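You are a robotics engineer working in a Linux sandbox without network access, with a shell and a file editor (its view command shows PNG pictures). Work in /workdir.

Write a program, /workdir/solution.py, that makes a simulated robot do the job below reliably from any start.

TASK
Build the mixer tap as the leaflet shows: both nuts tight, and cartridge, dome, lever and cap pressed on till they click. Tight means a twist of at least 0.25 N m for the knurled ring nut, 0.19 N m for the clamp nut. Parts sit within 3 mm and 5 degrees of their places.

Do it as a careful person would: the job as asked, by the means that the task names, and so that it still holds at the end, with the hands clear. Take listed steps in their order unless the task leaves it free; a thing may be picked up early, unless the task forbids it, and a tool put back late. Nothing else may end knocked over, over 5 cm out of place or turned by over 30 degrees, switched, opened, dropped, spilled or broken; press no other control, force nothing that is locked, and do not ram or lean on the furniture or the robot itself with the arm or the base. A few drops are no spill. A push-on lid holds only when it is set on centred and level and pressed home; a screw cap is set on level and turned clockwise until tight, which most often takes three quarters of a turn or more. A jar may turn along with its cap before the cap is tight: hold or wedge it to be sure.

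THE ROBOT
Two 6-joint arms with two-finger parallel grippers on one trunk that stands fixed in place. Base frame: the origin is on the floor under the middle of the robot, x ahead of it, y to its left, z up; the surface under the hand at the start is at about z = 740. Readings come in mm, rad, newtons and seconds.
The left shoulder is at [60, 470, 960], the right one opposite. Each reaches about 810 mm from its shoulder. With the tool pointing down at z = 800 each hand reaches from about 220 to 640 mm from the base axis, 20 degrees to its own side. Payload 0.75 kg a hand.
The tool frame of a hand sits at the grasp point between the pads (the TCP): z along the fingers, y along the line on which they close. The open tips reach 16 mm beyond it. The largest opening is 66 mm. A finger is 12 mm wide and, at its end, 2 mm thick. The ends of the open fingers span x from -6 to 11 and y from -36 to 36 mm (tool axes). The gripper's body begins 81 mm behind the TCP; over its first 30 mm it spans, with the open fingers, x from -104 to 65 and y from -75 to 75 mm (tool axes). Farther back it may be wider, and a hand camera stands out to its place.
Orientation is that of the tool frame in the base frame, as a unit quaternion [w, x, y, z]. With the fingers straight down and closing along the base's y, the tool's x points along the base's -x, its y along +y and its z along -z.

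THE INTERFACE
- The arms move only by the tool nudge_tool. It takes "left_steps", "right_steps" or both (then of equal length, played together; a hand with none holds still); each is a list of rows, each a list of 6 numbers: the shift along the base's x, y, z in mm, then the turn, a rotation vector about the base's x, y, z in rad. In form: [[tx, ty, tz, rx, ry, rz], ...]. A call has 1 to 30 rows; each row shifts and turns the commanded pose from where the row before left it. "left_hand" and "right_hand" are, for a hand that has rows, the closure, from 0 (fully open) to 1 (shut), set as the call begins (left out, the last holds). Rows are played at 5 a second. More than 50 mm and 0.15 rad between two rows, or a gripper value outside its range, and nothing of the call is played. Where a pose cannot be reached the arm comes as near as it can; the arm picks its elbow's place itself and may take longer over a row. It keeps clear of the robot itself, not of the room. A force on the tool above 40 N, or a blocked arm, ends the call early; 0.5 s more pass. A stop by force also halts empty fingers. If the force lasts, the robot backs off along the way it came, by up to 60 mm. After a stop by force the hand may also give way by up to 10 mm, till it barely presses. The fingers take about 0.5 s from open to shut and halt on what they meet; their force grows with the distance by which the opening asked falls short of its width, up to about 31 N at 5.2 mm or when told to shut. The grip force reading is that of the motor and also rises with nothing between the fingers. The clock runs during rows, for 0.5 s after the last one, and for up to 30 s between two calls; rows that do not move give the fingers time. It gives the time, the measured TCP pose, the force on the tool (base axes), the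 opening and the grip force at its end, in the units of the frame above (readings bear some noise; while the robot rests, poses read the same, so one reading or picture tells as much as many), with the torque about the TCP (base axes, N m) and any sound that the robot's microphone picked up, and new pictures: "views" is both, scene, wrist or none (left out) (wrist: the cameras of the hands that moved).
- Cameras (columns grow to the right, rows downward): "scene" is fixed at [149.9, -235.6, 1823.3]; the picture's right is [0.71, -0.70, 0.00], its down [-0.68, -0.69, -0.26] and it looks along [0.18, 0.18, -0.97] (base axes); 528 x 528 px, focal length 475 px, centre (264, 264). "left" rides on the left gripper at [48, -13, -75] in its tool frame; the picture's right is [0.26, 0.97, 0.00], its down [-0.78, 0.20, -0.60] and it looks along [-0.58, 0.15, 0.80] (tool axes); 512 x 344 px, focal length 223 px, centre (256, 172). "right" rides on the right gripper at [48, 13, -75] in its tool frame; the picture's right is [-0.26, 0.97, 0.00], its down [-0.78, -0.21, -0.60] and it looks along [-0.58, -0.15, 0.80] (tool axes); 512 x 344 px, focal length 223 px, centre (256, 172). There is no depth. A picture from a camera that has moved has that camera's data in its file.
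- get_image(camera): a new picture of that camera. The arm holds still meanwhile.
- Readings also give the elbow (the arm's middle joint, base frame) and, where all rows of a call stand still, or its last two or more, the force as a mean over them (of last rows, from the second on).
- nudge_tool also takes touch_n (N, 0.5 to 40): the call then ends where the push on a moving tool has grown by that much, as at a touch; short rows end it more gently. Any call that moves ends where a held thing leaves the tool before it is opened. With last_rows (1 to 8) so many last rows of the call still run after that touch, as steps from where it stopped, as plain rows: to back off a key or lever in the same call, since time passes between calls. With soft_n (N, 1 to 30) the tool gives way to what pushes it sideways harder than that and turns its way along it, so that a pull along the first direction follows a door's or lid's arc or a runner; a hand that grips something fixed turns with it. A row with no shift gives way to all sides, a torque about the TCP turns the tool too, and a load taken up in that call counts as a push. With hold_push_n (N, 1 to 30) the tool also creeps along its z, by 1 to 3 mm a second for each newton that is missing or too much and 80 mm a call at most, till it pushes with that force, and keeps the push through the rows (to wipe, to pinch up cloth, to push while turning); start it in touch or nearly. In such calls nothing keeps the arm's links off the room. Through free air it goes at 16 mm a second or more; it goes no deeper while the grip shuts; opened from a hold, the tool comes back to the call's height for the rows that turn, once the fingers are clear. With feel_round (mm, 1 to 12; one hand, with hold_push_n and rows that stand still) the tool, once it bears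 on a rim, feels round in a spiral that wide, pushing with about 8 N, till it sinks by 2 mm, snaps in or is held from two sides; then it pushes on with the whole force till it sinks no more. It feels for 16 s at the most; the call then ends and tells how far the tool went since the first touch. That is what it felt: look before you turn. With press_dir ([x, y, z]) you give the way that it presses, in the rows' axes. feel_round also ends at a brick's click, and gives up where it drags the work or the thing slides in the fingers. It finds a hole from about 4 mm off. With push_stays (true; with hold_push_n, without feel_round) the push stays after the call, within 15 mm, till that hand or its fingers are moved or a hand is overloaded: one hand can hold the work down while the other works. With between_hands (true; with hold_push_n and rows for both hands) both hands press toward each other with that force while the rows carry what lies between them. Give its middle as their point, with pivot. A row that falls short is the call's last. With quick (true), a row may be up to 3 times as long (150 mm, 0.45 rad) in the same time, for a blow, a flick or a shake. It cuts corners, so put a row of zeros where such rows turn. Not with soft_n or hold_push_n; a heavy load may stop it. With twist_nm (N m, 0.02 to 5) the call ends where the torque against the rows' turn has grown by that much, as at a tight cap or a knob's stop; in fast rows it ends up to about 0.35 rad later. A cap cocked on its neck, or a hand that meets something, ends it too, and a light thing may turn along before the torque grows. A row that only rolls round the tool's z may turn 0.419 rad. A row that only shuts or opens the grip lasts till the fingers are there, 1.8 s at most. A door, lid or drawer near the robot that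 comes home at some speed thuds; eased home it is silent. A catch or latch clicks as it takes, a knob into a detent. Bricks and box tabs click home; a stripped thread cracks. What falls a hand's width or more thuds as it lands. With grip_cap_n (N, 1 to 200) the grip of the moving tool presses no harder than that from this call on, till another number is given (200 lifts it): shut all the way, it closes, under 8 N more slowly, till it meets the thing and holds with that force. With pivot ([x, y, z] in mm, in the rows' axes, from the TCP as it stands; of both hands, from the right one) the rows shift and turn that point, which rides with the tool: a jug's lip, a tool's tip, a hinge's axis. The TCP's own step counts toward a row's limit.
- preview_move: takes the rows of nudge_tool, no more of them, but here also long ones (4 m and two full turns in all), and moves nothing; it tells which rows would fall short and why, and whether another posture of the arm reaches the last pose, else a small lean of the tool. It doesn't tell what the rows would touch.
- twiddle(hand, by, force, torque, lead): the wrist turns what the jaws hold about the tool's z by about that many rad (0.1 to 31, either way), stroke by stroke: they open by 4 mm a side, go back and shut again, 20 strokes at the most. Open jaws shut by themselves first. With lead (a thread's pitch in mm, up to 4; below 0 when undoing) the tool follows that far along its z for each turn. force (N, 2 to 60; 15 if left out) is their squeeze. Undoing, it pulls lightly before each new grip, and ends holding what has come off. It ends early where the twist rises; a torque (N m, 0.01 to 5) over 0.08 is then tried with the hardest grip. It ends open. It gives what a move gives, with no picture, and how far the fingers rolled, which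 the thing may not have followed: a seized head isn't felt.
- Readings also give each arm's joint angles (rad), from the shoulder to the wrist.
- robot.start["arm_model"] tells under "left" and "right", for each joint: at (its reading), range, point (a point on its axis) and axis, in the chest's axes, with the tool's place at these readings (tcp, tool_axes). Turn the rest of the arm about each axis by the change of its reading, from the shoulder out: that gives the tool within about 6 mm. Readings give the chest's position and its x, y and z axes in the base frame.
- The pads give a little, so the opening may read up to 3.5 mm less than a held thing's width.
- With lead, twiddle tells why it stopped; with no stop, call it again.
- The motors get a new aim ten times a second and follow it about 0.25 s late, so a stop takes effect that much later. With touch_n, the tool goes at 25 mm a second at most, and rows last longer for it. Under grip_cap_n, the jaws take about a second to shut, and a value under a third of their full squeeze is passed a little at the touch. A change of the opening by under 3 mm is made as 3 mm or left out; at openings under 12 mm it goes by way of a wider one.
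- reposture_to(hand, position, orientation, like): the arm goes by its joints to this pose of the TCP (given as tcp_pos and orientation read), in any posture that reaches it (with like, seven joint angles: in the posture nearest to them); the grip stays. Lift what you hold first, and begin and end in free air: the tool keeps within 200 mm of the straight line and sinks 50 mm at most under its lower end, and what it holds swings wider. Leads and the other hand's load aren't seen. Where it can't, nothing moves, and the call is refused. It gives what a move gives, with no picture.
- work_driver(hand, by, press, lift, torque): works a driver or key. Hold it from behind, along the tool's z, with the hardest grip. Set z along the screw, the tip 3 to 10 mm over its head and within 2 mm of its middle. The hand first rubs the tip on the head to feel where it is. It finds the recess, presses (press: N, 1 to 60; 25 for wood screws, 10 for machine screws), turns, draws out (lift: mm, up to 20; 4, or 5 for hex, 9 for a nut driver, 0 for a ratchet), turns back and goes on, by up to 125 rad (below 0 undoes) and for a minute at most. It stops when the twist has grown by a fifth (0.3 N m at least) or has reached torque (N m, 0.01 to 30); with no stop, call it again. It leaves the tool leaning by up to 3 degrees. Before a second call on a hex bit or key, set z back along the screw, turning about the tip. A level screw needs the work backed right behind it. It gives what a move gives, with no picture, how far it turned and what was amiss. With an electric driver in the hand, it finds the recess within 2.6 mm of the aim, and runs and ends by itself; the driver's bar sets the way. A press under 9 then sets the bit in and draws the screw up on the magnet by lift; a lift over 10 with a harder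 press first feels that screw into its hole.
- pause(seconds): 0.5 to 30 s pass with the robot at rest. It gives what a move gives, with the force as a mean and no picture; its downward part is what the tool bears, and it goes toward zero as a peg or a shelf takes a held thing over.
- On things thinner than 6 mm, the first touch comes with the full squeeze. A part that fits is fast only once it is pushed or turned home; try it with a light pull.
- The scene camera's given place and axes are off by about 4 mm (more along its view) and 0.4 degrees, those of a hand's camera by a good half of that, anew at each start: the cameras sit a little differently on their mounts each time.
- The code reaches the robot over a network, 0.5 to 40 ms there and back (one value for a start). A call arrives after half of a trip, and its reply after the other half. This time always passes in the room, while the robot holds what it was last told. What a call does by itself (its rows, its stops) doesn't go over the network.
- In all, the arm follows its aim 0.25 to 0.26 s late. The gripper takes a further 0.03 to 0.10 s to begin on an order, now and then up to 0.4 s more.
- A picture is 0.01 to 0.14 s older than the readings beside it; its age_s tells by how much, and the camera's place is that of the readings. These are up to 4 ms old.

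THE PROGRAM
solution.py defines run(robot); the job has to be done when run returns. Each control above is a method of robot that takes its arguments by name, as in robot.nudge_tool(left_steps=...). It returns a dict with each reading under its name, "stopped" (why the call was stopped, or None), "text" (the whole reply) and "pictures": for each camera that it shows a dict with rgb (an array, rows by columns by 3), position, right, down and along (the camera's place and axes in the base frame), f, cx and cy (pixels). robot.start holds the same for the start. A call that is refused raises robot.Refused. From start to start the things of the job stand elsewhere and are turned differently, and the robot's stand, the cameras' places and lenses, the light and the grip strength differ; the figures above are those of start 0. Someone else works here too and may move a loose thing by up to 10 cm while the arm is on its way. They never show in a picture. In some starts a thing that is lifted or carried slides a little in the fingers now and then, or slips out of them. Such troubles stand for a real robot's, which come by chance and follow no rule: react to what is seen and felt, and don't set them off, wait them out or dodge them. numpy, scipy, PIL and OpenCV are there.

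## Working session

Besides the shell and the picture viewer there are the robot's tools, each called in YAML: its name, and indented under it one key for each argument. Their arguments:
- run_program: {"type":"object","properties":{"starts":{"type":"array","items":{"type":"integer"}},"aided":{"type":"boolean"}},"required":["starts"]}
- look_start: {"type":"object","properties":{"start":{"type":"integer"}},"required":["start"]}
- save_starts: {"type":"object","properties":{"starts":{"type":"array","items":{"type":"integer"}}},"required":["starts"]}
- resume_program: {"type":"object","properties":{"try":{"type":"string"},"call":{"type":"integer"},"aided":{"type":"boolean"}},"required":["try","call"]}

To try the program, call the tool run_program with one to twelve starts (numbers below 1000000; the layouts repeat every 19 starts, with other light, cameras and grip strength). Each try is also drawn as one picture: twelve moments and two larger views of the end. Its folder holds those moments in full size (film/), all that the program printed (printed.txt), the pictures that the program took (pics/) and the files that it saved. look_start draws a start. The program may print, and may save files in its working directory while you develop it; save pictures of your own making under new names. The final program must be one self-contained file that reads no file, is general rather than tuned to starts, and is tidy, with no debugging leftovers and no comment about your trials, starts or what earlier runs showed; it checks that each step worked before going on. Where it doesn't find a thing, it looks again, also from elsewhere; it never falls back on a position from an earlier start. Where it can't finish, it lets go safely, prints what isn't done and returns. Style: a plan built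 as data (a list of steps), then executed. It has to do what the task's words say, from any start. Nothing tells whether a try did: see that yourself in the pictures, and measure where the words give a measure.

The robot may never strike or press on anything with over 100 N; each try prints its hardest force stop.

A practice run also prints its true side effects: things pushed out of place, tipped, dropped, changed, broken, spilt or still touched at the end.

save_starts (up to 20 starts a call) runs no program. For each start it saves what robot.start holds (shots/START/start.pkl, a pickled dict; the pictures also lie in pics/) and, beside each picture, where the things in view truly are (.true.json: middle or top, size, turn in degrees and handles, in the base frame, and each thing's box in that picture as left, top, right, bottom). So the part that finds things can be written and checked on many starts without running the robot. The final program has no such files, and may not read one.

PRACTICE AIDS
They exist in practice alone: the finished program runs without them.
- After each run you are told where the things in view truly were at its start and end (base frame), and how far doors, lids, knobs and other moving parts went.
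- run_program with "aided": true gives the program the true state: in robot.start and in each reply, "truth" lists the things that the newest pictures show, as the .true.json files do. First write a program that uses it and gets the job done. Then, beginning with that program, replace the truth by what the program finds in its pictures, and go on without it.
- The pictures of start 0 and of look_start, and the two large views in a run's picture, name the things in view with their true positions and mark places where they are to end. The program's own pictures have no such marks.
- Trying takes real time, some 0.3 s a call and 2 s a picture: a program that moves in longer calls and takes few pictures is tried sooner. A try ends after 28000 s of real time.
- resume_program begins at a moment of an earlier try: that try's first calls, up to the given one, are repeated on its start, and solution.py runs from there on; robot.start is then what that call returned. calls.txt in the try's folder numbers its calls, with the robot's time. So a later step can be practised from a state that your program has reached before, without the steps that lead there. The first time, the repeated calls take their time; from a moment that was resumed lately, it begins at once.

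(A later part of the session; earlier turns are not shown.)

```bash
cd /workdir; cat src/i_find.py
```

```text
# ---------------------------------------------------------------- finding things

PALE, BLACK, WHITE, SCARLET, YELLOW, AZURE, BARE, EVERY = range(8)
COLOURS = {"base seal": BLACK, "cap": BLACK, "slide ring": WHITE, "limiter ring": SCARLET, "clamp nut": YELLOW, "cartridge": AZURE}
BOARD_COLOUR = np.array([75, 78, 82])
LEAFLET_FOOT = np.array([(0, y, 0) for y in np.linspace(-210, 210, 40)])
LEAFLET_SLOPE = 2.1     # the steepest that it stands


def seek(thing, pictures, shifts, yaws, blur):
    """Tries the outline of a thing that stands level at all shifts and yaws, and fits it. Returns the share that is seen."""
    start, options = thing.pose, []
    for yaw in yaws:
        thing.pose, scores = start.turned(about(Z, yaw)), np.zeros(len(shifts))
        for picture in pictures:
            points, _, normals, _, weights, rows = (values[::4] for values in picture.expect(thing))
            rise = picture.rise(blur, picture.project(points + shifts[:, None]), normals, thing.shape.wires[rows, 12:15])
            scores += np.clip(rise * 8 * blur, 0, 1) @ weights
        options.append((scores.max(), thing.pose.shifted(shifts[scores.argmax()])))
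    thing.pose = max(options, key=lambda option: option[0])[1]
    return fit(thing, pictures, ON_A_SURFACE, (8, 5, 3, 2))


def tones(colours):
    """Redness, blueness and lightness."""
    red, green, blue = np.moveaxis(np.log(colours + 4), -1, 0)
    return np.stack([red - green, blue - green, green], -1)


def white_balance(pictures, board):
    """The gains that give the board its standard colour, whatever the light and the camera's cast."""
    points = board.pose(grid(steps(-95, 95, 10), steps(-330, 330, 10), [0]))
    colours = np.concatenate([p.sample(p.project(points), p.rgb)[p.shows(p.project(points))] for p in pictures])
    return BOARD_COLOUR / np.exp(np.median(np.log(colours + 0.5) - np.log(colours + 0.5)[:, 1:2], 0)) / np.median(colours[:, 1])


class Haze:
    """For each point in the space over the table: the share of the pictures that show each colour there."""

    LAYER, LAYERS = 6.0, 15

    def __init__(self, pictures, ground):
        self.ground, (rows, columns) = ground, Relief.SIZE
        votes = np.zeros((2, self.LAYERS, rows, columns, 4), np.float32)
        for picture in pictures:
            red, blue, light = np.moveaxis(tones(picture.image) - np.float32(tones(BOARD_COLOUR)), -1, 0)
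            grey = (red > 0.075) & (red < 0.32) & (blue > -0.4)
            masks = np.stack([(red > 0.075) & (red < 0.6) & (blue > -0.7), grey & (light < 0.2), grey & (light > 0.65), red > 0.7,
                              (blue < -0.7) & (red < 0.7), blue > 0.15, (red < 0.075) & (abs(blue + 0.1) < 0.25), red < 9], -1)
            rays = unit(np.c_[grid(*map(np.arange, red.shape))[:, ::-1] - picture.centre, np.full(red.size, picture.f)])
            weight = np.clip(-rays @ picture.camera.R[2] - 0.45, 0, 1).reshape(red.shape) * widened(picture.free, -12)
            masks = masks * np.float32(weight[..., None] * (250 / (picture.camera.p[2] - TABLE_Z)) ** 2)
            halves = [np.ascontiguousarray(half) for half in np.split(masks, 2, -1)]
            lens = np.array([[picture.f, 0, picture.centre[0]], [0, picture.f, picture.centre[1]], Z]) @ picture.camera.R.T
            for layer in range(self.LAYERS):
                first = ground.board([*LOW + Relief.CELL / 2, TABLE_Z - BOARD_Z + layer * self.LAYER]) - picture.camera.p
                plane = lens @ np.c_[ground.board.R[:, 1::-1] * Relief.CELL, first]
                ahead = np.uint8(plane[2, 0] * np.arange(columns) + plane[2, 1] * np.arange(rows)[:, None] > -plane[2, 2])
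                for total, half in zip(votes, halves):
                    seen = cv2.warpPerspective(half, plane, (columns, rows), flags=cv2.WARP_INVERSE_MAP | cv2.INTER_NEAREST)
                    cv2.add(total[layer], seen, total[layer], ahead)
        votes[1, ..., 3] += 0.01
        self.shares = np.empty((EVERY, self.LAYERS, rows, columns), np.float32)
        for colour, shares in enumerate(self.shares):
            shares[:] = votes[colour // 4, ..., colour % 4] / votes[1, ..., 3]
        self.shares[PALE] *= TABLE_Z + self.LAYER * np.arange(self.LAYERS)[:, None, None] > ground.heights - 2

    def voxels(self, points):
        layers = np.clip(np.rint((points[..., 2] - TABLE_Z) / self.LAYER), 0, self.LAYERS - 1).astype(np.int32)
        return layers * np.int32(Relief.SIZE.prod()) + self.ground.cells(points)

    def contrast(self, colour, points, ways, across=((-2.5, 4),)):
        """How much more of a colour there is inside an outline than outside."""
        inside, outside = (sum(self.shares[colour].take(self.voxels(points + k * ways)) for k in side) for side in zip(*across))
        return (inside - outside).mean(-1) / len(across)

    def rate(self, colour, shape, wires, poses):
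        origins, axes = np.array([pose.p for pose in poses]), np.array([pose.R.T for pose in poses])
        points, ways, _ = outline(wires, axes[:, :, 2] * 400 + shape.centre)
        return self.contrast(colour, points @ axes + origins[:, None], ways @ axes, ((-1.5, 2), (-3.5, 5)))

    def scan(self, colour, points, ways, places):
        """The mean contrast of an outline about the origin, when it is put at each of the places."""
        origin, shares = self.ground.board([1, 1, TABLE_Z - BOARD_Z]), self.shares[colour]
        inside, outside = (self.voxels(origin + points + k * ways) - self.voxels(origin) for k in (-2.5, 4))
        voxels = self.voxels(places)[:, None]
        return (shares.take(voxels + inside, mode="clip") - shares.take(voxels + outside, mode="clip")).mean(1)


def find_leaflet(haze):
    """The leaflet's foot, a pale straight edge behind the board. Returns the heights of the leaflet."""
    ground, options = haze.ground, []
    places = ground.board(grid(steps(105, 250, 3), steps(-200, 200, 8), [TABLE_Z - BOARD_Z]))
    ends = np.array([(x, y, 1.7 * x) for x in (5, 10, 15, 20) for y in (-210, 210)])
    points, ways = np.r_[LEAFLET_FOOT, ends], np.r_[LEAFLET_FOOT * 0 - X, unit(ends * Y)] * 1.5
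    for yaw in np.arange(-24, 24.1, 1.5):
        R = ground.board.R @ about(Z, yaw)
        scores = haze.contrast(PALE, points @ R.T + places[:, None], ways @ R.T)
        options.append((scores.max(), Pose(places[scores.argmax()], R)))
    score, foot = max(options, key=lambda option: option[0])
    local = foot.inv(ground.places)
    return np.float32(TABLE_Z + np.clip(local[..., 0] * LEAFLET_SLOPE, 0, 280) * (abs(local[..., 1]) < 220) * (score > 0.15))


def find_table(haze):
    """Which cells lie over the table, near enough to the board."""
    bare = widened(widened(np.uint8(haze.shares[BARE, 1] > 0.7), -10), 10)
    hull = cv2.convexHull(max(cv2.findContours(bare, cv2.RETR_EXTERNAL, cv2.CHAIN_APPROX_SIMPLE)[0], key=cv2.contourArea))
    return widened(cv2.fillConvexPoly(np.zeros_like(bare), hull, 1), -8) * (abs(haze.ground.board.inv(haze.ground.places)[..., 1]) < 430)


def skyline(shape, axes, colour, count=48):
    """The numbers of some wires that show from above and border on the colour."""
    eye = axes.T @ Z * 400 + shape.centre
    points, ways, shown = outline(shape.wires, eye)
    beside = Shape.beside(shape.wires, points, ways)
    shown &= (colour == PALE) | np.all(shape.wires[:, 12:15] == shape.wires[0, 12:15], 1)
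    rows = np.flatnonzero(shown & ~shape.hides(beside, eye) & (shape.depth(beside + 3.5 * ways) < 0))
    lengths = np.cumsum(shape.wires[rows, 17])
    return rows[np.searchsorted(lengths, np.linspace(0, lengths[-1], count, endpoint=False))]


def guesses(name, haze, free):
    """For each stance of a part the poses, at rest, in which it fits the haze best. `free` marks the cells to try."""
    shape, colour, ground = SHAPES[name], COLOURS.get(name, PALE), haze.ground
    hazy = widened((haze.shares[colour, :11].max(0) > 0.5) * free, min(shape.radius, 28))
    places = ground.places[::2, ::2][(hazy * free)[::2, ::2] > 0]
    for stance, rest in stances(name).items():
        if stance == "on its other side" and name not in POINTED or stance == "upside down" and name in EITHER_WAY_UP:
            continue
        wires, spins = shape.wires[skyline(shape, rest.R, colour)], name in POINTED or "side" in stance
        points, ways, _ = outline(wires, rest.R[2] * 400 + shape.centre)
        turns = np.array([about(Z, yaw) for yaw in np.arange(0, 360, min(15, 700 / shape.radius) if spins else 360)])
        scores = np.array([haze.scan(colour, rest(points) @ R.T, ways @ (R @ rest.R).T, places) for R in turns])
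        which, where = np.unravel_index(np.argsort(-scores, None)[:200 if spins else 2000], scores.shape)
        if not len(where):
            return
        poses = come_to_rest(shape, places[where], turns[which] @ rest.R, ground)
        scores = haze.rate(colour, shape, wires, poses)
        marks = np.array([pose([shape.centre, shape.centre + 45 * Z] + [-shape.radius * X] * (name in POINTED)) for pose in poses])
        for _ in range(2 + (stance == "upright") * (1 + 2 * (colour == PALE))):
            best = scores.argmax()
            if scores[best] > 0.06:
                yield poses[best]
            scores[norm(marks - marks[best]).max(1) < max(12, shape.radius / 3)] = 0


def best_views(thing, pictures, count):
    """The pictures that show most of a thing's outline."""
    points = thing.pose(thing.shape.wires[::6, :3])
    merits = [(p.shows(p.project(points)) / norm(points - p.camera.p)).sum() for p in pictures]
    return [pictures[k] for k in np.argsort(merits)[::-1][:count] if merits[k] > 0]


def sharpness(shape, poses, pictures, blur=1.3):
    """For each of many poses of a shape, how well the pictures show its outline there."""
    wires = shape.wires[::1 + len(shape.wires) // 90]
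    origins, axes = np.array([pose.p for pose in poses])[:, None], np.array([pose.R.T for pose in poses])
    found, sought = 0, 1
    for picture in pictures:
        eyes = np.array([pose.inv(picture.camera.p) for pose in poses])
        points, ways, shown = outline(wires, eyes)
        middle = len(poses) // 2
        shown &= ~shape.hides(Shape.beside(wires, points[middle], ways[middle]), eyes[middle])
        pixels = picture.project(points @ axes + origins)
        normals = unit(picture.project((points + ways * 0.1) @ axes + origins) - pixels)
        rise, weights = np.maximum(picture.rise(blur, pixels, normals, wires[:, 12:15]), 0), shown * picture.shows(pixels) * wires[:, 17]
        found, sought = found + (rise / (rise + 0.1 / blur) * weights).sum(1), sought + weights.sum(1)
    return found / sought


def polish(thing, pictures, ground):
    """Slides and turns a part, at rest, to where its outline is sharpest."""
    shape = thing.shape
    for stride in (8, 8, 4) * (thing.name in POINTED) + (3, 3, 1.5):
        spins = thing.name in POINTED or abs(thing.pose.z[2]) < 0.3
        near = grid([-stride, 0, stride], [-stride, 0, stride], [-stride, 0, stride] if spins else [0])
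        axes = [about(Z, k * 50 / shape.radius) @ thing.pose.R for k in near[:, 2]]
        poses = come_to_rest(shape, thing.centre + near, axes, ground, (8, 8, 4, 2, 1))
        thing.pose = poses[sharpness(shape, poses, pictures).argmax()]


def lies_flat(thing):
    return any(abs(angle(thing.pose.z, Z) - angle(rest.z, Z)) < 1.5 for rest in stances(thing.name).values())


def examine(thing, pictures, ground, others=()):
    """Fits a part that lies at rest. Returns the share of its outline that is seen, and how much outline that is."""
    polish(thing, pictures, ground)
    if lies_flat(thing):
        share = fit(thing, pictures, (3, 3, 0.2, 0.1, 0.1, 5), (3, 2, 2), others)
    else:
        share = fit(thing, pictures, (3, 3, 2, 6, 6, 6), (5, 4, 3, 2, 2), others)
    return share - 0.05 * (not lies_flat(thing)), sum(p.expect(thing, others)[4].sum() for p in pictures)


def fit_in_hand(thing, picture, soft, others):
    """Fits a part between the fingers, where it may have slid or pivoted. Returns the share of its outline that is seen."""
    axes, held = np.kron(np.eye(2), picture.tool.R), picture.tool.inv @ thing.pose
    prior = axes @ stiffness((2, 1, 2, 5, 4, 2) if soft else (2, 0.4, 2, 0.7, 3, 2)) @ axes.T
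    share = fit(thing, [picture], prior, (9, 6, 4, 3, 2), others)
    if share < 0.65:
        poses = [picture.tool @ held.turned(about(Y, pitch), Z * 12).shifted([x, 0, z])
                 for pitch, x, z in grid(range(-36, 37, 6), steps(-8, 8, 2.1), steps(-4, 8, 2.1))]
        for k in np.argsort(-sharpness(thing.shape, poses, [picture], 2.5))[:4]:
            other = Thing(thing.name, thing.shape, poses[k])
            better = fit(other, [picture], prior, (6, 4, 3, 2), others)
            if better > share + 0.12:
                thing.pose, share = other.pose, better
    return share


def clash(a, b):
    near = norm(a.centre - b.centre) < a.shape.radius + b.shape.radius
    if not near:
        return False
    points = b.pose.inv(a.pose(a.shape.surface(4)))
    return norm(a.centre - b.centre) < 20 or (b.shape.depth(points) > 0).mean() > 0.04


def assign(options, names, things):
    """Chooses, from the options (share, amount of outline, thing), the parts with these names that stay clear of the things."""
    chosen = []
    for share, _, thing in sorted(options, key=lambda option: (0.3 - option[0]) * option[1] ** 0.4):
        wanted = names.count(thing.name) > sum(other.name == thing.name for _, other in chosen)
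        if share > 0.3 and wanted and not any(clash(thing, other) for other in things + [other for _, other in chosen]):
            chosen.append((share, thing))
    for pair in itertools.combinations(range(len(chosen)), 2):
        a, b = (chosen[k] for k in pair)
        swapped = [max(((share, thing) for share, _, thing in options
                        if thing.name == named.name and norm((thing.centre - placed.centre)[:2]) < 8),
                       key=lambda option: option[0], default=(-1, None)) for named, placed in ((a[1], b[1]), (b[1], a[1]))]
        if swapped[0][0] + swapped[1][0] > a[0] + b[0] + 0.01:
            chosen[pair[0]], chosen[pair[1]] = swapped
    return [thing for _, thing in chosen]


def find_parts(names, pictures, haze, free, known):
    """Returns those of the named parts that are found in the free cells, clear of the known things."""
    found = []
    for family in (COLOURS, POINTED, names, names):
        missing = [name for name in names if name in family]
        for thing in found:
            if thing.name in missing:
                missing.remove(thing.name)
        taken = np.uint8(Relief(haze.ground.board).plus(known[1:] + found, 4).heights > TABLE_Z)
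        taken = cv2.drawContours(taken, cv2.findContours(taken, cv2.RETR_EXTERNAL, cv2.CHAIN_APPROX_SIMPLE)[0], -1, 1, -1)
        haze.shares[:BARE] *= free * (1 - taken)
        options = []
        for name in dict.fromkeys(missing):
            for pose in guesses(name, haze, free * (1 - taken)):
                thing = Thing(name, SHAPES[name], pose)
                if not any(clash(thing, other) for other in known[1:] + found):
                    options.append((*examine(thing, best_views(thing, pictures, 5), haze.ground, known[:2]), thing))
        OPTIONS.extend(options)
        found += assign(options, missing, known[1:] + found)
    return found
```

```bash
cd /workdir; wc -l src/*.py; cat dev/stub.py
```

```text
    94 src/a_base.py
   191 src/b_shapes.py
    66 src/c_models.py
   119 src/d_vision.py
    91 src/e_kin.py
    95 src/f_fit.py
   229 src/g_arm.py
    88 src/h_space.py
   259 src/i_find.py
   123 src/j_grasp.py
   341 src/k_bench.py
   530 src/l_build.py
  2226 total
import sys; sys.path.insert(0,'/workdir/dev')
import h
def run(robot): h.fresh(robot)
```

```bash
cd /workdir; cat src/l_build.py
```

```text
# ---------------------------------------------------------------- building the tap

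@dataclass(eq=False)
class Step:
    """One step of the plan. Heights are those of the part's foot over the body's foot (mm)."""
    title: str
    action: object
    part: str = None
    entry: float = 0    # where it first meets the tap
    catch: float = 0    # how far it goes without force
    seat: float = 0     # where it belongs
    yaw: float = 0      # how far to the left of the front it is to point (degrees)


def assembled(fittings):
    return functools.reduce(lambda tap, step: joined(tap, step.part, step.seat), fittings, SHAPES["body"])


class Fitter(Bench):
    PITCH = 1.5                 # of both nuts' threads (mm)
    ENOUGH, TIGHT = 0.3, 0.45   # the least twist that a nut must be felt to take, and the twist aimed at (N m)
    HOVER = 18                  # how far over the tap a part is brought
    # How choosy to be about a pick, from most to least: slack in its cost, margin to other things, reach to spare.
    DEMANDS = ((11, 4, 8), (50, 4, 8), (50, 1, 1))

    def __init__(self, robot, plan):
        super().__init__(robot)
        self.fittings, self.fitted = [step for step in plan if step.entry], []
        self.finished = assembled(self.fittings)
        self.turned, self.drag = 0, 0.2

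    def seat(self, height):
        return self.body.pose @ Pose(Z * height)

    def fitting(self, name):
        return next(step for step in self.fittings if step.part == name)

    def attach(self, step, thing):
        self.loose.remove(thing)
        self.fittings.remove(step)
        self.fitted.append(step)
        self.body.shape = assembled(self.fitted)

    # ---- getting a part to where it can be taken to the tap

    def look_at_all(self, _):
        self.find_board()
        self.survey([step.part for step in self.fittings])

    def mounts(self, step):
        """For each arm and kind of grasp that suits for putting a part on the tap: the cost, and the best grasp of that kind."""
        options = {}
        for arm, (kind, variants) in itertools.product(self.arms, grasps(step.part).items()):
            for grasp in variants if kind[0] == 0 and abs(kind[1]) <= 35 else ():
                high, low = (self.seat(height) @ grasp.tool for height in (step.entry + self.HOVER, max(step.catch, 50)))
                poses = [high, low] + [self.hooked(high)] * (step.action is Fitter.drop_on)
                if arm.spare(high) > 12 and all(map(arm.reaches, poses)) and clears(self.fixed, low, 66):
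                    droop = abs(grasp.tool.R[1, 1]) * abs(SHAPES[step.part].centre[0]) / 3
                    poor_view = max(0, grasp.lean) / 2 + 10 * max(0, -grasp.tool.R[0, 0]) * (step.part == "lever")
                    cost = abs(grasp.lean) + abs(math.degrees(arm.angles(high)[5])) / 30 + droop + poor_view
                    if cost < options.get((arm, kind), [np.inf])[0]:
                        options[arm, kind] = cost, grasp
        if not options:
            raise Trouble("the tap is out of reach")
        return options

    def ready(self, thing, relief, mounts, spare):
        """The picks, with their whole cost, by which a part can go straight from where it stands onto the tap."""
        if angle(thing.pose.z, Z) < 3 or angle(thing.pose.z, Z) < 15 and lies_flat(thing):
            for (arm, kind), (extra, _) in mounts.items():
                for cost, _, grasp in self.picks(arm, thing, relief, [kind], spare):
                    yield cost + extra, arm, grasp

    def later(self, thing, margin):
        """The relief around a part as it will be when the tap is complete."""
        return self.relief(thing, margin).plus([Thing("tap", self.finished, self.body.pose)], margin)

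    def shifts(self, thing, stances_, relief, good, margin, spare):
        """Ways to set a part down in one of the stances, at a place that is `good`: part, arm, grasp, tool, pose."""
        picks = [pick for arm in self.arms for pick in self.picks(arm, thing, self.relief(thing, margin), grasps(thing.name), spare)]
        return ((thing, *way) for stance in stances_ for way in self.ways_down(thing, picks, stance, relief, good))

    def first_shifts(self, thing, relief, good):
        """Ways to begin a series of shifts that brings a part to a `good` place, those of the shortest series first."""
        every = [(0, arm, variants[0]) for arm in self.arms for variants in grasps(thing.name).values()]
        tilt, stances_ = angle(thing.pose.z, Z), ["upright"]
        for _ in range(3):
            useful = {(arm, grasp.kind) for stance in stances_
                      for arm, grasp, *_ in self.ways_down(thing, every, stance, relief, good, rooms=[2], most=250)}
            stances_ = list(stances(thing.name))[:1 if tilt < 15 else 4 if tilt > 120 else 2 + (thing.name in POINTED)]

            def good(there, useful=useful):
                return any(any(self.picks(arm, there, relief, [kind], 18)) for arm, kind in useful)

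            for _, margin, spare in self.DEMANDS[1:]:
                yield from self.shifts(thing, stances_, relief, good, margin, spare)

    def moves(self, step, things, around):
        """What could be done next for a step, best first: part, arm, grasp and, unless it is ready, how to set it down."""
        options = self.mounts(step)
        least = max(17, min(cost for cost, _ in options.values()))
        for caution in (5, 0):
            reliefs = {thing: around(thing, 7 - caution).widened(caution) for thing in things}
            for slack, margin, spare in self.DEMANDS:
                mounts = {key: option for key, option in options.items() if option[0] < least + slack}
                picks = [(*pick, thing) for thing in things for pick in self.ready(thing, around(thing, margin), mounts, spare)]
                yield from ((thing, arm, grasp) for _, arm, grasp, thing in sorted(picks, key=lambda pick: pick[0]))
                aims = {thing: lambda there, relief=relief: any(self.ready(there, relief, mounts, 18)) for thing, relief in reliefs.items()}
                for thing in things:
                    yield from self.shifts(thing, ["upright"], reliefs[thing], aims[thing], margin, spare)
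            for thing in things:
                yield from self.first_shifts(thing, reliefs[thing], aims[thing])

    def prepare(self, step, around):
        """Shifts a part till it is ready to be fitted, given the relief `around` it. Returns the pick: arm, part, grasp."""
        for _ in range(8):
            things = [thing for thing in self.loose if thing.name == step.part] or [self.search(step.part)]
            if not (move := next(self.moves(step, things, around), None)):
                self.lose(things[0], things[0].centre)
                raise Trouble(f"there is no way to take hold of the {step.part}")
            thing, arm, grasp, *way_down = move
            if not way_down:
                return arm, thing, grasp
            if self.pick(arm, thing, grasp):
                self.set_down(arm, *way_down)
        raise Trouble(f"the {step.part} could not be set ready")

    def stand_up(self, step):
        if any(thing.name == step.part and angle(thing.pose.z, Z) > 10 for thing in self.loose):
            self.prepare(self.fitting(step.part), self.later)

    def make_room(self, step):
        """Moves the parts that the spout would put out of reach."""
        way = Relief(self.board.pose).plus([Thing(step.part, SHAPES[step.part], self.seat(0))], 75)
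        for thing in list(self.loose):
            if thing.name != step.part and way.at(thing.centre) > TABLE_Z:
                self.prepare(self.fitting(thing.name), self.later)

    # ---- looking at what is on the tap

    def find_on_tap(self, step, pictures):
        """Seeks a part anywhere along the tap, level or askew. Returns its pose in the body's frame, or None."""
        shape, options = SHAPES[step.part], []
        tap = Thing("body", assembled(other for other in self.fitted if other.part != step.part), self.body.pose)
        if step.part in POINTED:
            turns = [about(Z, yaw) for yaw in sorted(np.arange(-180, 180, 2.5), key=abs)]
        else:
            turns = [np.eye(3)] + [about(about(Z, yaw) @ X, tilt) for yaw in range(0, 360, 30) for tilt in (14, 28)]
        heights = np.arange(step.seat, max(step.entry + 9, step.seat + 1), 2.5)
        poses = [self.seat(height) @ Pose(R[:, 2] * [7, 7, 0], R) for height in heights for R in turns]
        for k in [0, *np.argsort(-sharpness(shape, poses, pictures, 2.0))[:5]]:
            thing, level = Thing(step.part, shape, poses[k]), not k or step.part in POINTED
            share = fit(thing, pictures, (1, 1, 1, 1, 1, 5) if level else (2, 2, 2, 4, 4, 4), (5, 4, 3, 2), [tap])
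            options.append((share + 0.05 * (not k), thing))
        share, thing = max(options, key=lambda option: option[0])
        NOTE("on tap?", step.part, share, self.body.pose.inv(thing.pose.p), angle(thing.pose.z, Z), bearing((self.body.pose.inv @ thing.pose).R[:, 0]), pic=(pictures[0], [thing, tap]))
        return self.body.pose.inv @ thing.pose if share > (0.5 if step.part in COLOURS else 0.4) else None

    def fell_on(self, step):
        """Whether a part that left the fingers over the tap has slid to its place. If it hangs higher, it counts as loose."""
        place = self.last_seen.get(step.part)
        if place is None or norm((place - self.body.pose.p)[:2]) > 60:
            return False
        pose = self.find_on_tap(step, self.find_body())
        if pose is None:
            return False
        del self.last_seen[step.part]
        self.loose.append(Thing(step.part, SHAPES[step.part], self.body.pose @ pose))
        if step.action is not Fitter.drop_on and (pose.p[2] > step.catch + 3.5 or angle(pose.z, Z) > 8):
            return False
        self.attach(step, self.loose[-1])
        return True

    # ---- putting a part on

    def bring(self, step):
        """Fetches a part and holds it over the tap. Returns the arm, and the tool's pose for each height of the part."""
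        for _ in range(4):
            arm, thing, grasp = self.prepare(step, self.relief)
            if self.pick(arm, thing, grasp):
                break
        else:
            raise Trouble(f"the {step.part} could not be picked up")
        load = arm.load
        spin = self.mounts(step)[arm, grasp.kind][1].tool @ grasp.tool.inv

        def at(height):
            return self.seat(height) @ spin @ load.pose.inv

        for again in (False, True):
            self.travel(arm, arm.drawn_in(at(step.entry + self.HOVER), 3))
            picture = arm.look()
            self.see_load(arm, picture)
            if self.see_body([picture]) or again:
                break
            self.find_body()
        if not arm.reaches(at(step.entry + 7), 1):
            raise Trouble(f"the {step.part} sits askew in the fingers")
        arm.move(at(step.entry + 7), 5)
        arm.settle(at(step.entry + 7), 0.7, load.pose.p, height=0.25)
        NOTE("over", arm.hand, grasp.kind, slant(arm.pose), where(self, arm))
        return arm, at

    def height(self, arm):
        """Of the foot of the part in the hand."""
        if not self.holds(arm):
            raise Trouble(f"the {arm.load.thing.name} has slipped out of the {arm.hand} hand")
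        return self.body.pose.inv(arm.pose(arm.load.pose.p))[2]

    @staticmethod
    def bear_down(arm, goal, force, tip):
        command = arm.bearing_on(goal, -Z * force, tip)
        arm.send(list(np.linspace(arm.command, command, 4)[1:]) + [command] * 2)

    def lead_down(self, arm, at, goal):
        """Lowers the part in the hand onto the tap; where it catches, bears on it and feels round. Returns the height reached."""
        tip = arm.load.pose.p
        while self.height(arm) > goal + 2.5 and not self.clicked:
            before = self.height(arm)
            arm.follow(arm.line(at(max(goal - 2, before - 11)), 3), free=False)
            NOTE("lower", where(self, arm), arm.force)
            for force, first, last in ((9, 1, 3), (12, 2, 4), (15, 3, 6), (20, 1, 4)):
                if self.height(arm) < max(goal + 2.5, before - 4) or self.clicked:
                    break
                self.bear_down(arm, at(self.height(arm)), force, tip)
                if self.height(arm) > max(goal + 2.5, before - 4) and not self.clicked:
                    arm.wiggle(first, last, tip)
                NOTE("wiggle", force, where(self, arm), arm.force)
            if self.height(arm) > max(goal + 2.5, before - 4):
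                break
        return self.height(arm)

    def leave_on(self, arm, step):
        """Lets go of a part on the tap and lifts the hand clear of it."""
        thing, rise = arm.load.thing, step.entry + self.HOVER - self.height(arm)
        self.let_go(arm, arm.drawn_in(arm.pose.shifted(Z * rise), 3))
        return thing

    def outward(self, tool):
        """The way from the tap's axis to a tool that holds a ring by its wall."""
        return tool.R[:, 1] * np.sign((tool.p - self.body.pose.p) @ tool.R[:, 1])

    def hooked(self, tool):
        """That tool, tipped so that the ring's far side hangs low."""
        return tool.turned(about(np.cross(self.outward(tool), Z), 10), tool(Z * TIP)).shifted(self.outward(tool) * 1.2)

    def drop_on(self, step):
        """The soft seal is held by its wall, hooked over the tube and let fall; the next ring takes it along if it hangs."""
        arm, at = self.bring(step)
        thing, aside = arm.load.thing, self.outward(at(0)) * 3
        high, low = (self.hooked(at(height)) for height in (step.entry + 13, step.catch))
        arm.move(high, 4)
        arm.settle(high, 0.7, arm.load.pose.p, height=0.25)
        arm.follow(arm.line(low, 2.5), free=False)
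        NOTE("hooked", where(self, arm), arm.force)
        arm.load = None
        self.lose(thing, self.body.pose.p)
        arm.follow(arm.line(low.shifted(aside), 2), free=False, closure=1 - 11 / 66)
        arm.send([arm.command] * 2)
        arm.follow(arm.line(high.shifted(aside + Z * 5), 5))
        arm.open(66)
        if not self.fell_on(step):
            raise Trouble("the seal has fallen off the tap")

    def slip_on(self, step):
        """Leads a part down as far as the hand can follow, and lets it slide the rest."""
        arm, at = self.bring(step)
        relief = self.fixed.plus([self.body])
        goal = next(height for height in np.arange(step.catch, step.entry + 9)
                    if clears(relief, at(height).shifted(Z * 1.5), arm.load.grasp.pinch.opening))
        if self.lead_down(arm, at, goal) > goal + 3:
            raise Trouble(f"the {step.part} does not go on")
        self.attach(step, self.leave_on(arm, step))

    def point(self, step):
        """Swivels the spout or the lever, by its far end, till it points to the front."""
        for leeway in (0.8, 1.1, 1.5, 2):
            pose = self.find_on_tap(step, self.find_body())
            if pose is None:
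                raise Trouble(f"the {step.part} is not seen on the tap")
            yaw = bearing(pose.R[:, 0])
            if abs(yaw - step.yaw) < leeway:
                return
            tools = [self.seat(step.seat) @ Pose(R=about(Z, k)) @ HANDLES[step.part] for k in steps(yaw, step.yaw, 2)]
            arm = self.nearest(tools[0].p)
            if not all(arm.reaches(tool, 3) for tool in tools):
                raise Trouble(f"the {step.part} points out of reach")
            self.travel(arm, arm.drawn_in(backed(tools[0], 42)))
            self.approach(arm, tools[0])
            arm.shut()
            arm.follow([arm.angles(tool) for tool in tools], free=False)
            arm.settle(tools[-1], 1.0, Z * 8, 3, height=0.1)
            NOTE("pointed", arm.opening, arm.pose.p - tools[-1].p, arm.force)
            self.back_off(arm)
        raise Trouble(f"the {step.part} does not stay pointing to the front")

    @staticmethod
    def back_off(arm):
        arm.relax()
        arm.open(66)
        arm.move(arm.drawn_in(arm.pose.shifted(Z * 50), 3), 8)

    # ---- the parts that click

    @property
    def clicked(self):
        return any(arm.clicked for arm in self.arms)

    def press_on(self, step):
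        """Leads a part on and presses it, through the grip, till it clicks."""
        arm, at = self.bring(step)
        if self.lead_down(arm, at, step.catch) > step.catch + 4 and not self.clicked:
            raise Trouble(f"the {step.part} does not go on")
        for force in range(8, 33, 6):
            if not self.clicked:
                self.bear_down(arm, at(max(self.height(arm) - 1, step.seat)), force, arm.load.pose.p)
                NOTE("press", force, where(self, arm), arm.force)
        self.attach(step, self.leave_on(arm, step))

    def press_home(self, step):
        """If a part has not clicked yet, presses on its top with the finger tips."""
        if self.clicked:
            return
        if step.part in POINTED:
            self.point(step)
        else:
            self.find_body()
        top, arm = TOPS[step.part], self.nearest(self.body.pose.p)
        tools = (Pose(self.seat(step.seat).p) @ top.tool(arm.azimuth(self.body.pose.p), lean) for lean in range(0, 60, 5))
        tool = next(tool for tool in tools if arm.reaches(tool.shifted(Z * 30), 10))
        self.travel(arm, tool.shifted(Z * 30))
        arm.open(top.width)
        self.approach(arm, tool.shifted(Z * (step.catch - step.seat + 3)))
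        for force in range(9, 34, 6):
            if not self.clicked:
                self.bear_down(arm, tool, force, Z * TIP)
                NOTE("top press", force, arm.pose.p - tool.p, arm.force)
        arm.relax()
        arm.move(tool.shifted(Z * 30), 8)
        arm.open(66)
        if not self.clicked:
            raise Trouble(f"the {step.part} does not click")

    # ---- the nuts

    def start_nut(self, step):
        """Sets a nut on its thread and, bearing on it, gives it a first turn."""
        arm, at = self.bring(step)
        if self.lead_down(arm, at, step.catch) > step.catch + 8:
            raise Trouble(f"the {step.part} does not go on")
        turns = self.turns(arm, at(step.catch - 3), range(0, -181, -6))
        if turns:
            arm.follow([arm.angles(pose) for pose in turns], free=False, twist_nm=0.35)
        NOTE("started", len(turns) * 6, where(self, arm), arm.force)
        if self.height(arm) > step.catch + 3.5:
            raise Trouble(f"the {step.part} does not reach its thread")
        self.attach(step, self.leave_on(arm, step))
        self.turned = len(turns) * 6

    def turns(self, arm, tool, degrees):
        """A tool's pose turned about the tap by each of the angles, for as long as the arm can follow."""
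        poses = []
        for pose in (tool.turned(about(Z, k), self.body.pose.p) for k in degrees):
            jump = poses and abs(arm.angles(pose) - arm.angles(poses[-1])).max() > 1
            if jump or not (arm.reaches(pose, 10) and clears(self.fixed, pose, 66)):
                break
            poses.append(pose)
        return poses

    def stroke(self, step, arm):
        """The tool's poses, 6 degrees apart, for a long clockwise stroke on a nut."""
        height, options = max(step.seat, step.catch - self.turned / 360 * self.PITCH), []
        for lean in range(0, 36, 5):
            tool = Pose(self.seat(height + 1.5).p) @ PINCHES[step.part][0].tool(arm.azimuth(self.body.pose.p), lean)
            poses = self.turns(arm, tool, range(0, 145, 6))[::-1] + self.turns(arm, tool, range(0, -145, -6))[1:]
            options.append((min(len(poses), 19) - lean / 10, poses))
        poses = max(options, key=lambda option: option[0])[1]
        if len(poses) < 5:
            raise Trouble("the tap is out of reach")
        return poses

    def tighten(self, step):
        """Turns a nut stroke by stroke till it is tight."""
        self.find_body()
        arm, expected = self.nearest(self.body.pose.p), (step.catch - step.seat) / self.PITCH * 360
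        poses = self.stroke(step, arm)
        self.travel(arm, arm.drawn_in(poses[len(poses) // 2].shifted(Z * 50)))
        self.see_body([arm.look()])
        poses = self.stroke(step, arm)
        self.approach(arm, poses[len(poses) // 2])
        while self.turned < 2 * expected:
            poses = self.stroke(step, arm)
            now = min(range(len(poses)), key=lambda k: poses[k].gap(arm.pose)[1])
            arm.go([arm.angles(pose) for pose in poses[now::-2] + poses[:1]])
            arm.settle(poses[0], 0.9, Z * 12, 4)
            arm.shut()
            if abs(arm.opening - PINCHES[step.part][0].width) > 3.5:
                raise Trouble(f"the fingers closed to {arm.opening:.0f} mm on the {step.part}")
            if self.turn_nut(arm, [arm.angles(pose) for pose in poses]):
                self.back_off(arm)
                if self.turned < 0.55 * expected:
                    raise Trouble(f"the {step.part} jams on its thread")
                return
            arm.relax()
            arm.open(66)
            self.see_body([arm.look()])
        raise Trouble(f"the {step.part} does not get tight")

    def twist(self, arm):
        """The twist on a nut, from the torque reading and from how far the springy wrist lags."""
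        lag = (arm.command - arm.q - arm.play.lead(arm.q, 1))[5]
        return (arm.torque[2] - self.drag + lag * Play.STIFFNESS[5] / 1000 / -arm.pose.z[2]) / 2

    def turn_nut(self, arm, path):
        """Turns the nut in the fingers along a path; from where it resists, in half steps. Returns whether it is tight."""
        path = [q for a, b in zip(path, path[1:]) for q in (a, (a + b) / 2)] + path[-1:]
        k, last, twists = 0, len(path) - 1, [0]
        while k < last and max(twists) < self.ENOUGH:
            if arm.follow(path[:k:-2][::-1], free=False, twist_nm=0.25):
                k, twists = max(k, min(range(last + 1), key=lambda k: abs(path[k][5] - arm.q[5]))), [0]
                while k < last and len(twists) < 7 and max(twists) < self.TIGHT:
                    k += 1
                    arm.follow([path[k]] * 3, free=False)
                    twists.append(self.twist(arm))
                    NOTE("careful", self.turned + k * 3, "twist", twists[-1], arm.torque[2], arm.force)
            else:
                k, self.drag = last, np.clip(arm.torque[2], 0.1, 0.3)
                NOTE("turn", self.turned + k * 3, "slant", slant(arm.pose), "twist", self.twist(arm), arm.torque[2], arm.force)
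        self.turned += 3 * k
        return max(twists) >= self.ENOUGH

    # ---- the run of a step, mishaps, and the end

    def do(self, step, again):
        if again:
            self.recover()
        if step.entry:
            if not again:
                self.turned = 0
                for arm in self.arms:
                    arm.clicked = False
            if self.fell_on(step):
                return
        step.action(self, step)

    def recover(self):
        """Frees the hands: puts down what they hold, and draws them back."""
        for arm in self.arms:
            arm.relax()
            if arm.load and self.holds(arm):
                self.put_aside(arm)
                continue
            if arm.load:
                self.lose(arm.load.thing, arm.pose.p)
                arm.load = None
            arm.open(min(66, arm.opening + 12))
            if arm.pose.p[2] < 950:
                arm.follow(arm.line(arm.drawn_in(arm.pose.shifted(Z * 45), 3), 8))
            arm.open(66)

    def put_aside(self, arm):
        thing = arm.load.thing
        thing.pose = arm.pose @ arm.load.pose
        for stance in stances(thing.name):
            for _, _, tool, rest in self.ways_down(thing, [(0, arm, arm.load.grasp)], stance, self.relief(thing, 7), lambda there: True):
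                return self.set_down(arm, tool, rest)
        raise Trouble(f"there is no room for the {thing.name}")

    def stand_back(self, _):
        for arm in self.arms:
            self.park(arm)


# ---------------------------------------------------------------- the plan

PLAN = [
    Step("find the parts", Fitter.look_at_all),
    Step("stand the cartridge up, so that it cannot roll", Fitter.stand_up, "cartridge"),
    Step("fit the base seal", Fitter.drop_on, "base seal", entry=128, catch=122, seat=14),
    Step("fit the base ring", Fitter.slip_on, "base ring", entry=128, catch=19, seat=19),
    Step("fit the lower slide ring", Fitter.slip_on, "slide ring", entry=128, catch=31, seat=31),
    Step("make room for the spout", Fitter.make_room, "spout"),
    Step("fit the spout", Fitter.slip_on, "spout", entry=128, catch=38, seat=38),
    Step("fit the upper slide ring", Fitter.slip_on, "slide ring", entry=128, catch=94, seat=94),
    Step("start the ring nut", Fitter.start_nut, "ring nut", entry=128, catch=105.5, seat=101),
    Step("point the spout to the front", Fitter.point, "spout", seat=38, yaw=1),     # the nut drags it back a little
    Step("tighten the ring nut", Fitter.tighten, "ring nut", catch=105.5, seat=101),
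    Step("set the cartridge in", Fitter.press_on, "cartridge", entry=128, catch=107.5, seat=97.3),
    Step("click the cartridge home", Fitter.press_home, "cartridge", catch=107.5, seat=97.3),
    Step("start the clamp nut", Fitter.start_nut, "clamp nut", entry=166, catch=120.5, seat=116),
    Step("tighten the clamp nut", Fitter.tighten, "clamp nut", catch=120.5, seat=116),
    Step("fit the limiter ring", Fitter.slip_on, "limiter ring", entry=166, catch=137, seat=137),
    Step("set the dome on", Fitter.press_on, "dome", entry=166, catch=115, seat=114),
    Step("click the dome home", Fitter.press_home, "dome", catch=115, seat=114),
    Step("set the lever on", Fitter.press_on, "lever", entry=166, catch=153.3, seat=152),
    Step("click the lever home", Fitter.press_home, "lever", catch=153.3, seat=152),
    Step("set the cap on", Fitter.press_on, "cap", entry=179, catch=175, seat=174),
    Step("click the cap home", Fitter.press_home, "cap", catch=175, seat=174),
    Step("take the hands away", Fitter.stand_back),
]
GIVE_UP = Step("free the hands", Fitter.stand_back)
ATTEMPTS = 4


def attempt(fitter, step, first=0):
    """Tries a step a few times. Returns whether it worked."""
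    for count in range(first, ATTEMPTS):
        try:
            fitter.do(step, again=count > 0)
            return True
        except Trouble as trouble:
            print(f"{step.title}: {trouble}")
            NOTE("TROUBLE", trouble)
    return False


def carry_out(fitter, plan):
    for number, step in enumerate(plan):
        NOTE("STEP", step.title, mark=(fitter, PLAN.index(step)))
        if not attempt(fitter, step):
            attempt(fitter, GIVE_UP, first=1)
            print("not done:", "; ".join(step.title for step in plan[number:]))
            return
    print("the tap is built")


def run(robot):
    carry_out(Fitter(robot, PLAN), PLAN)
```

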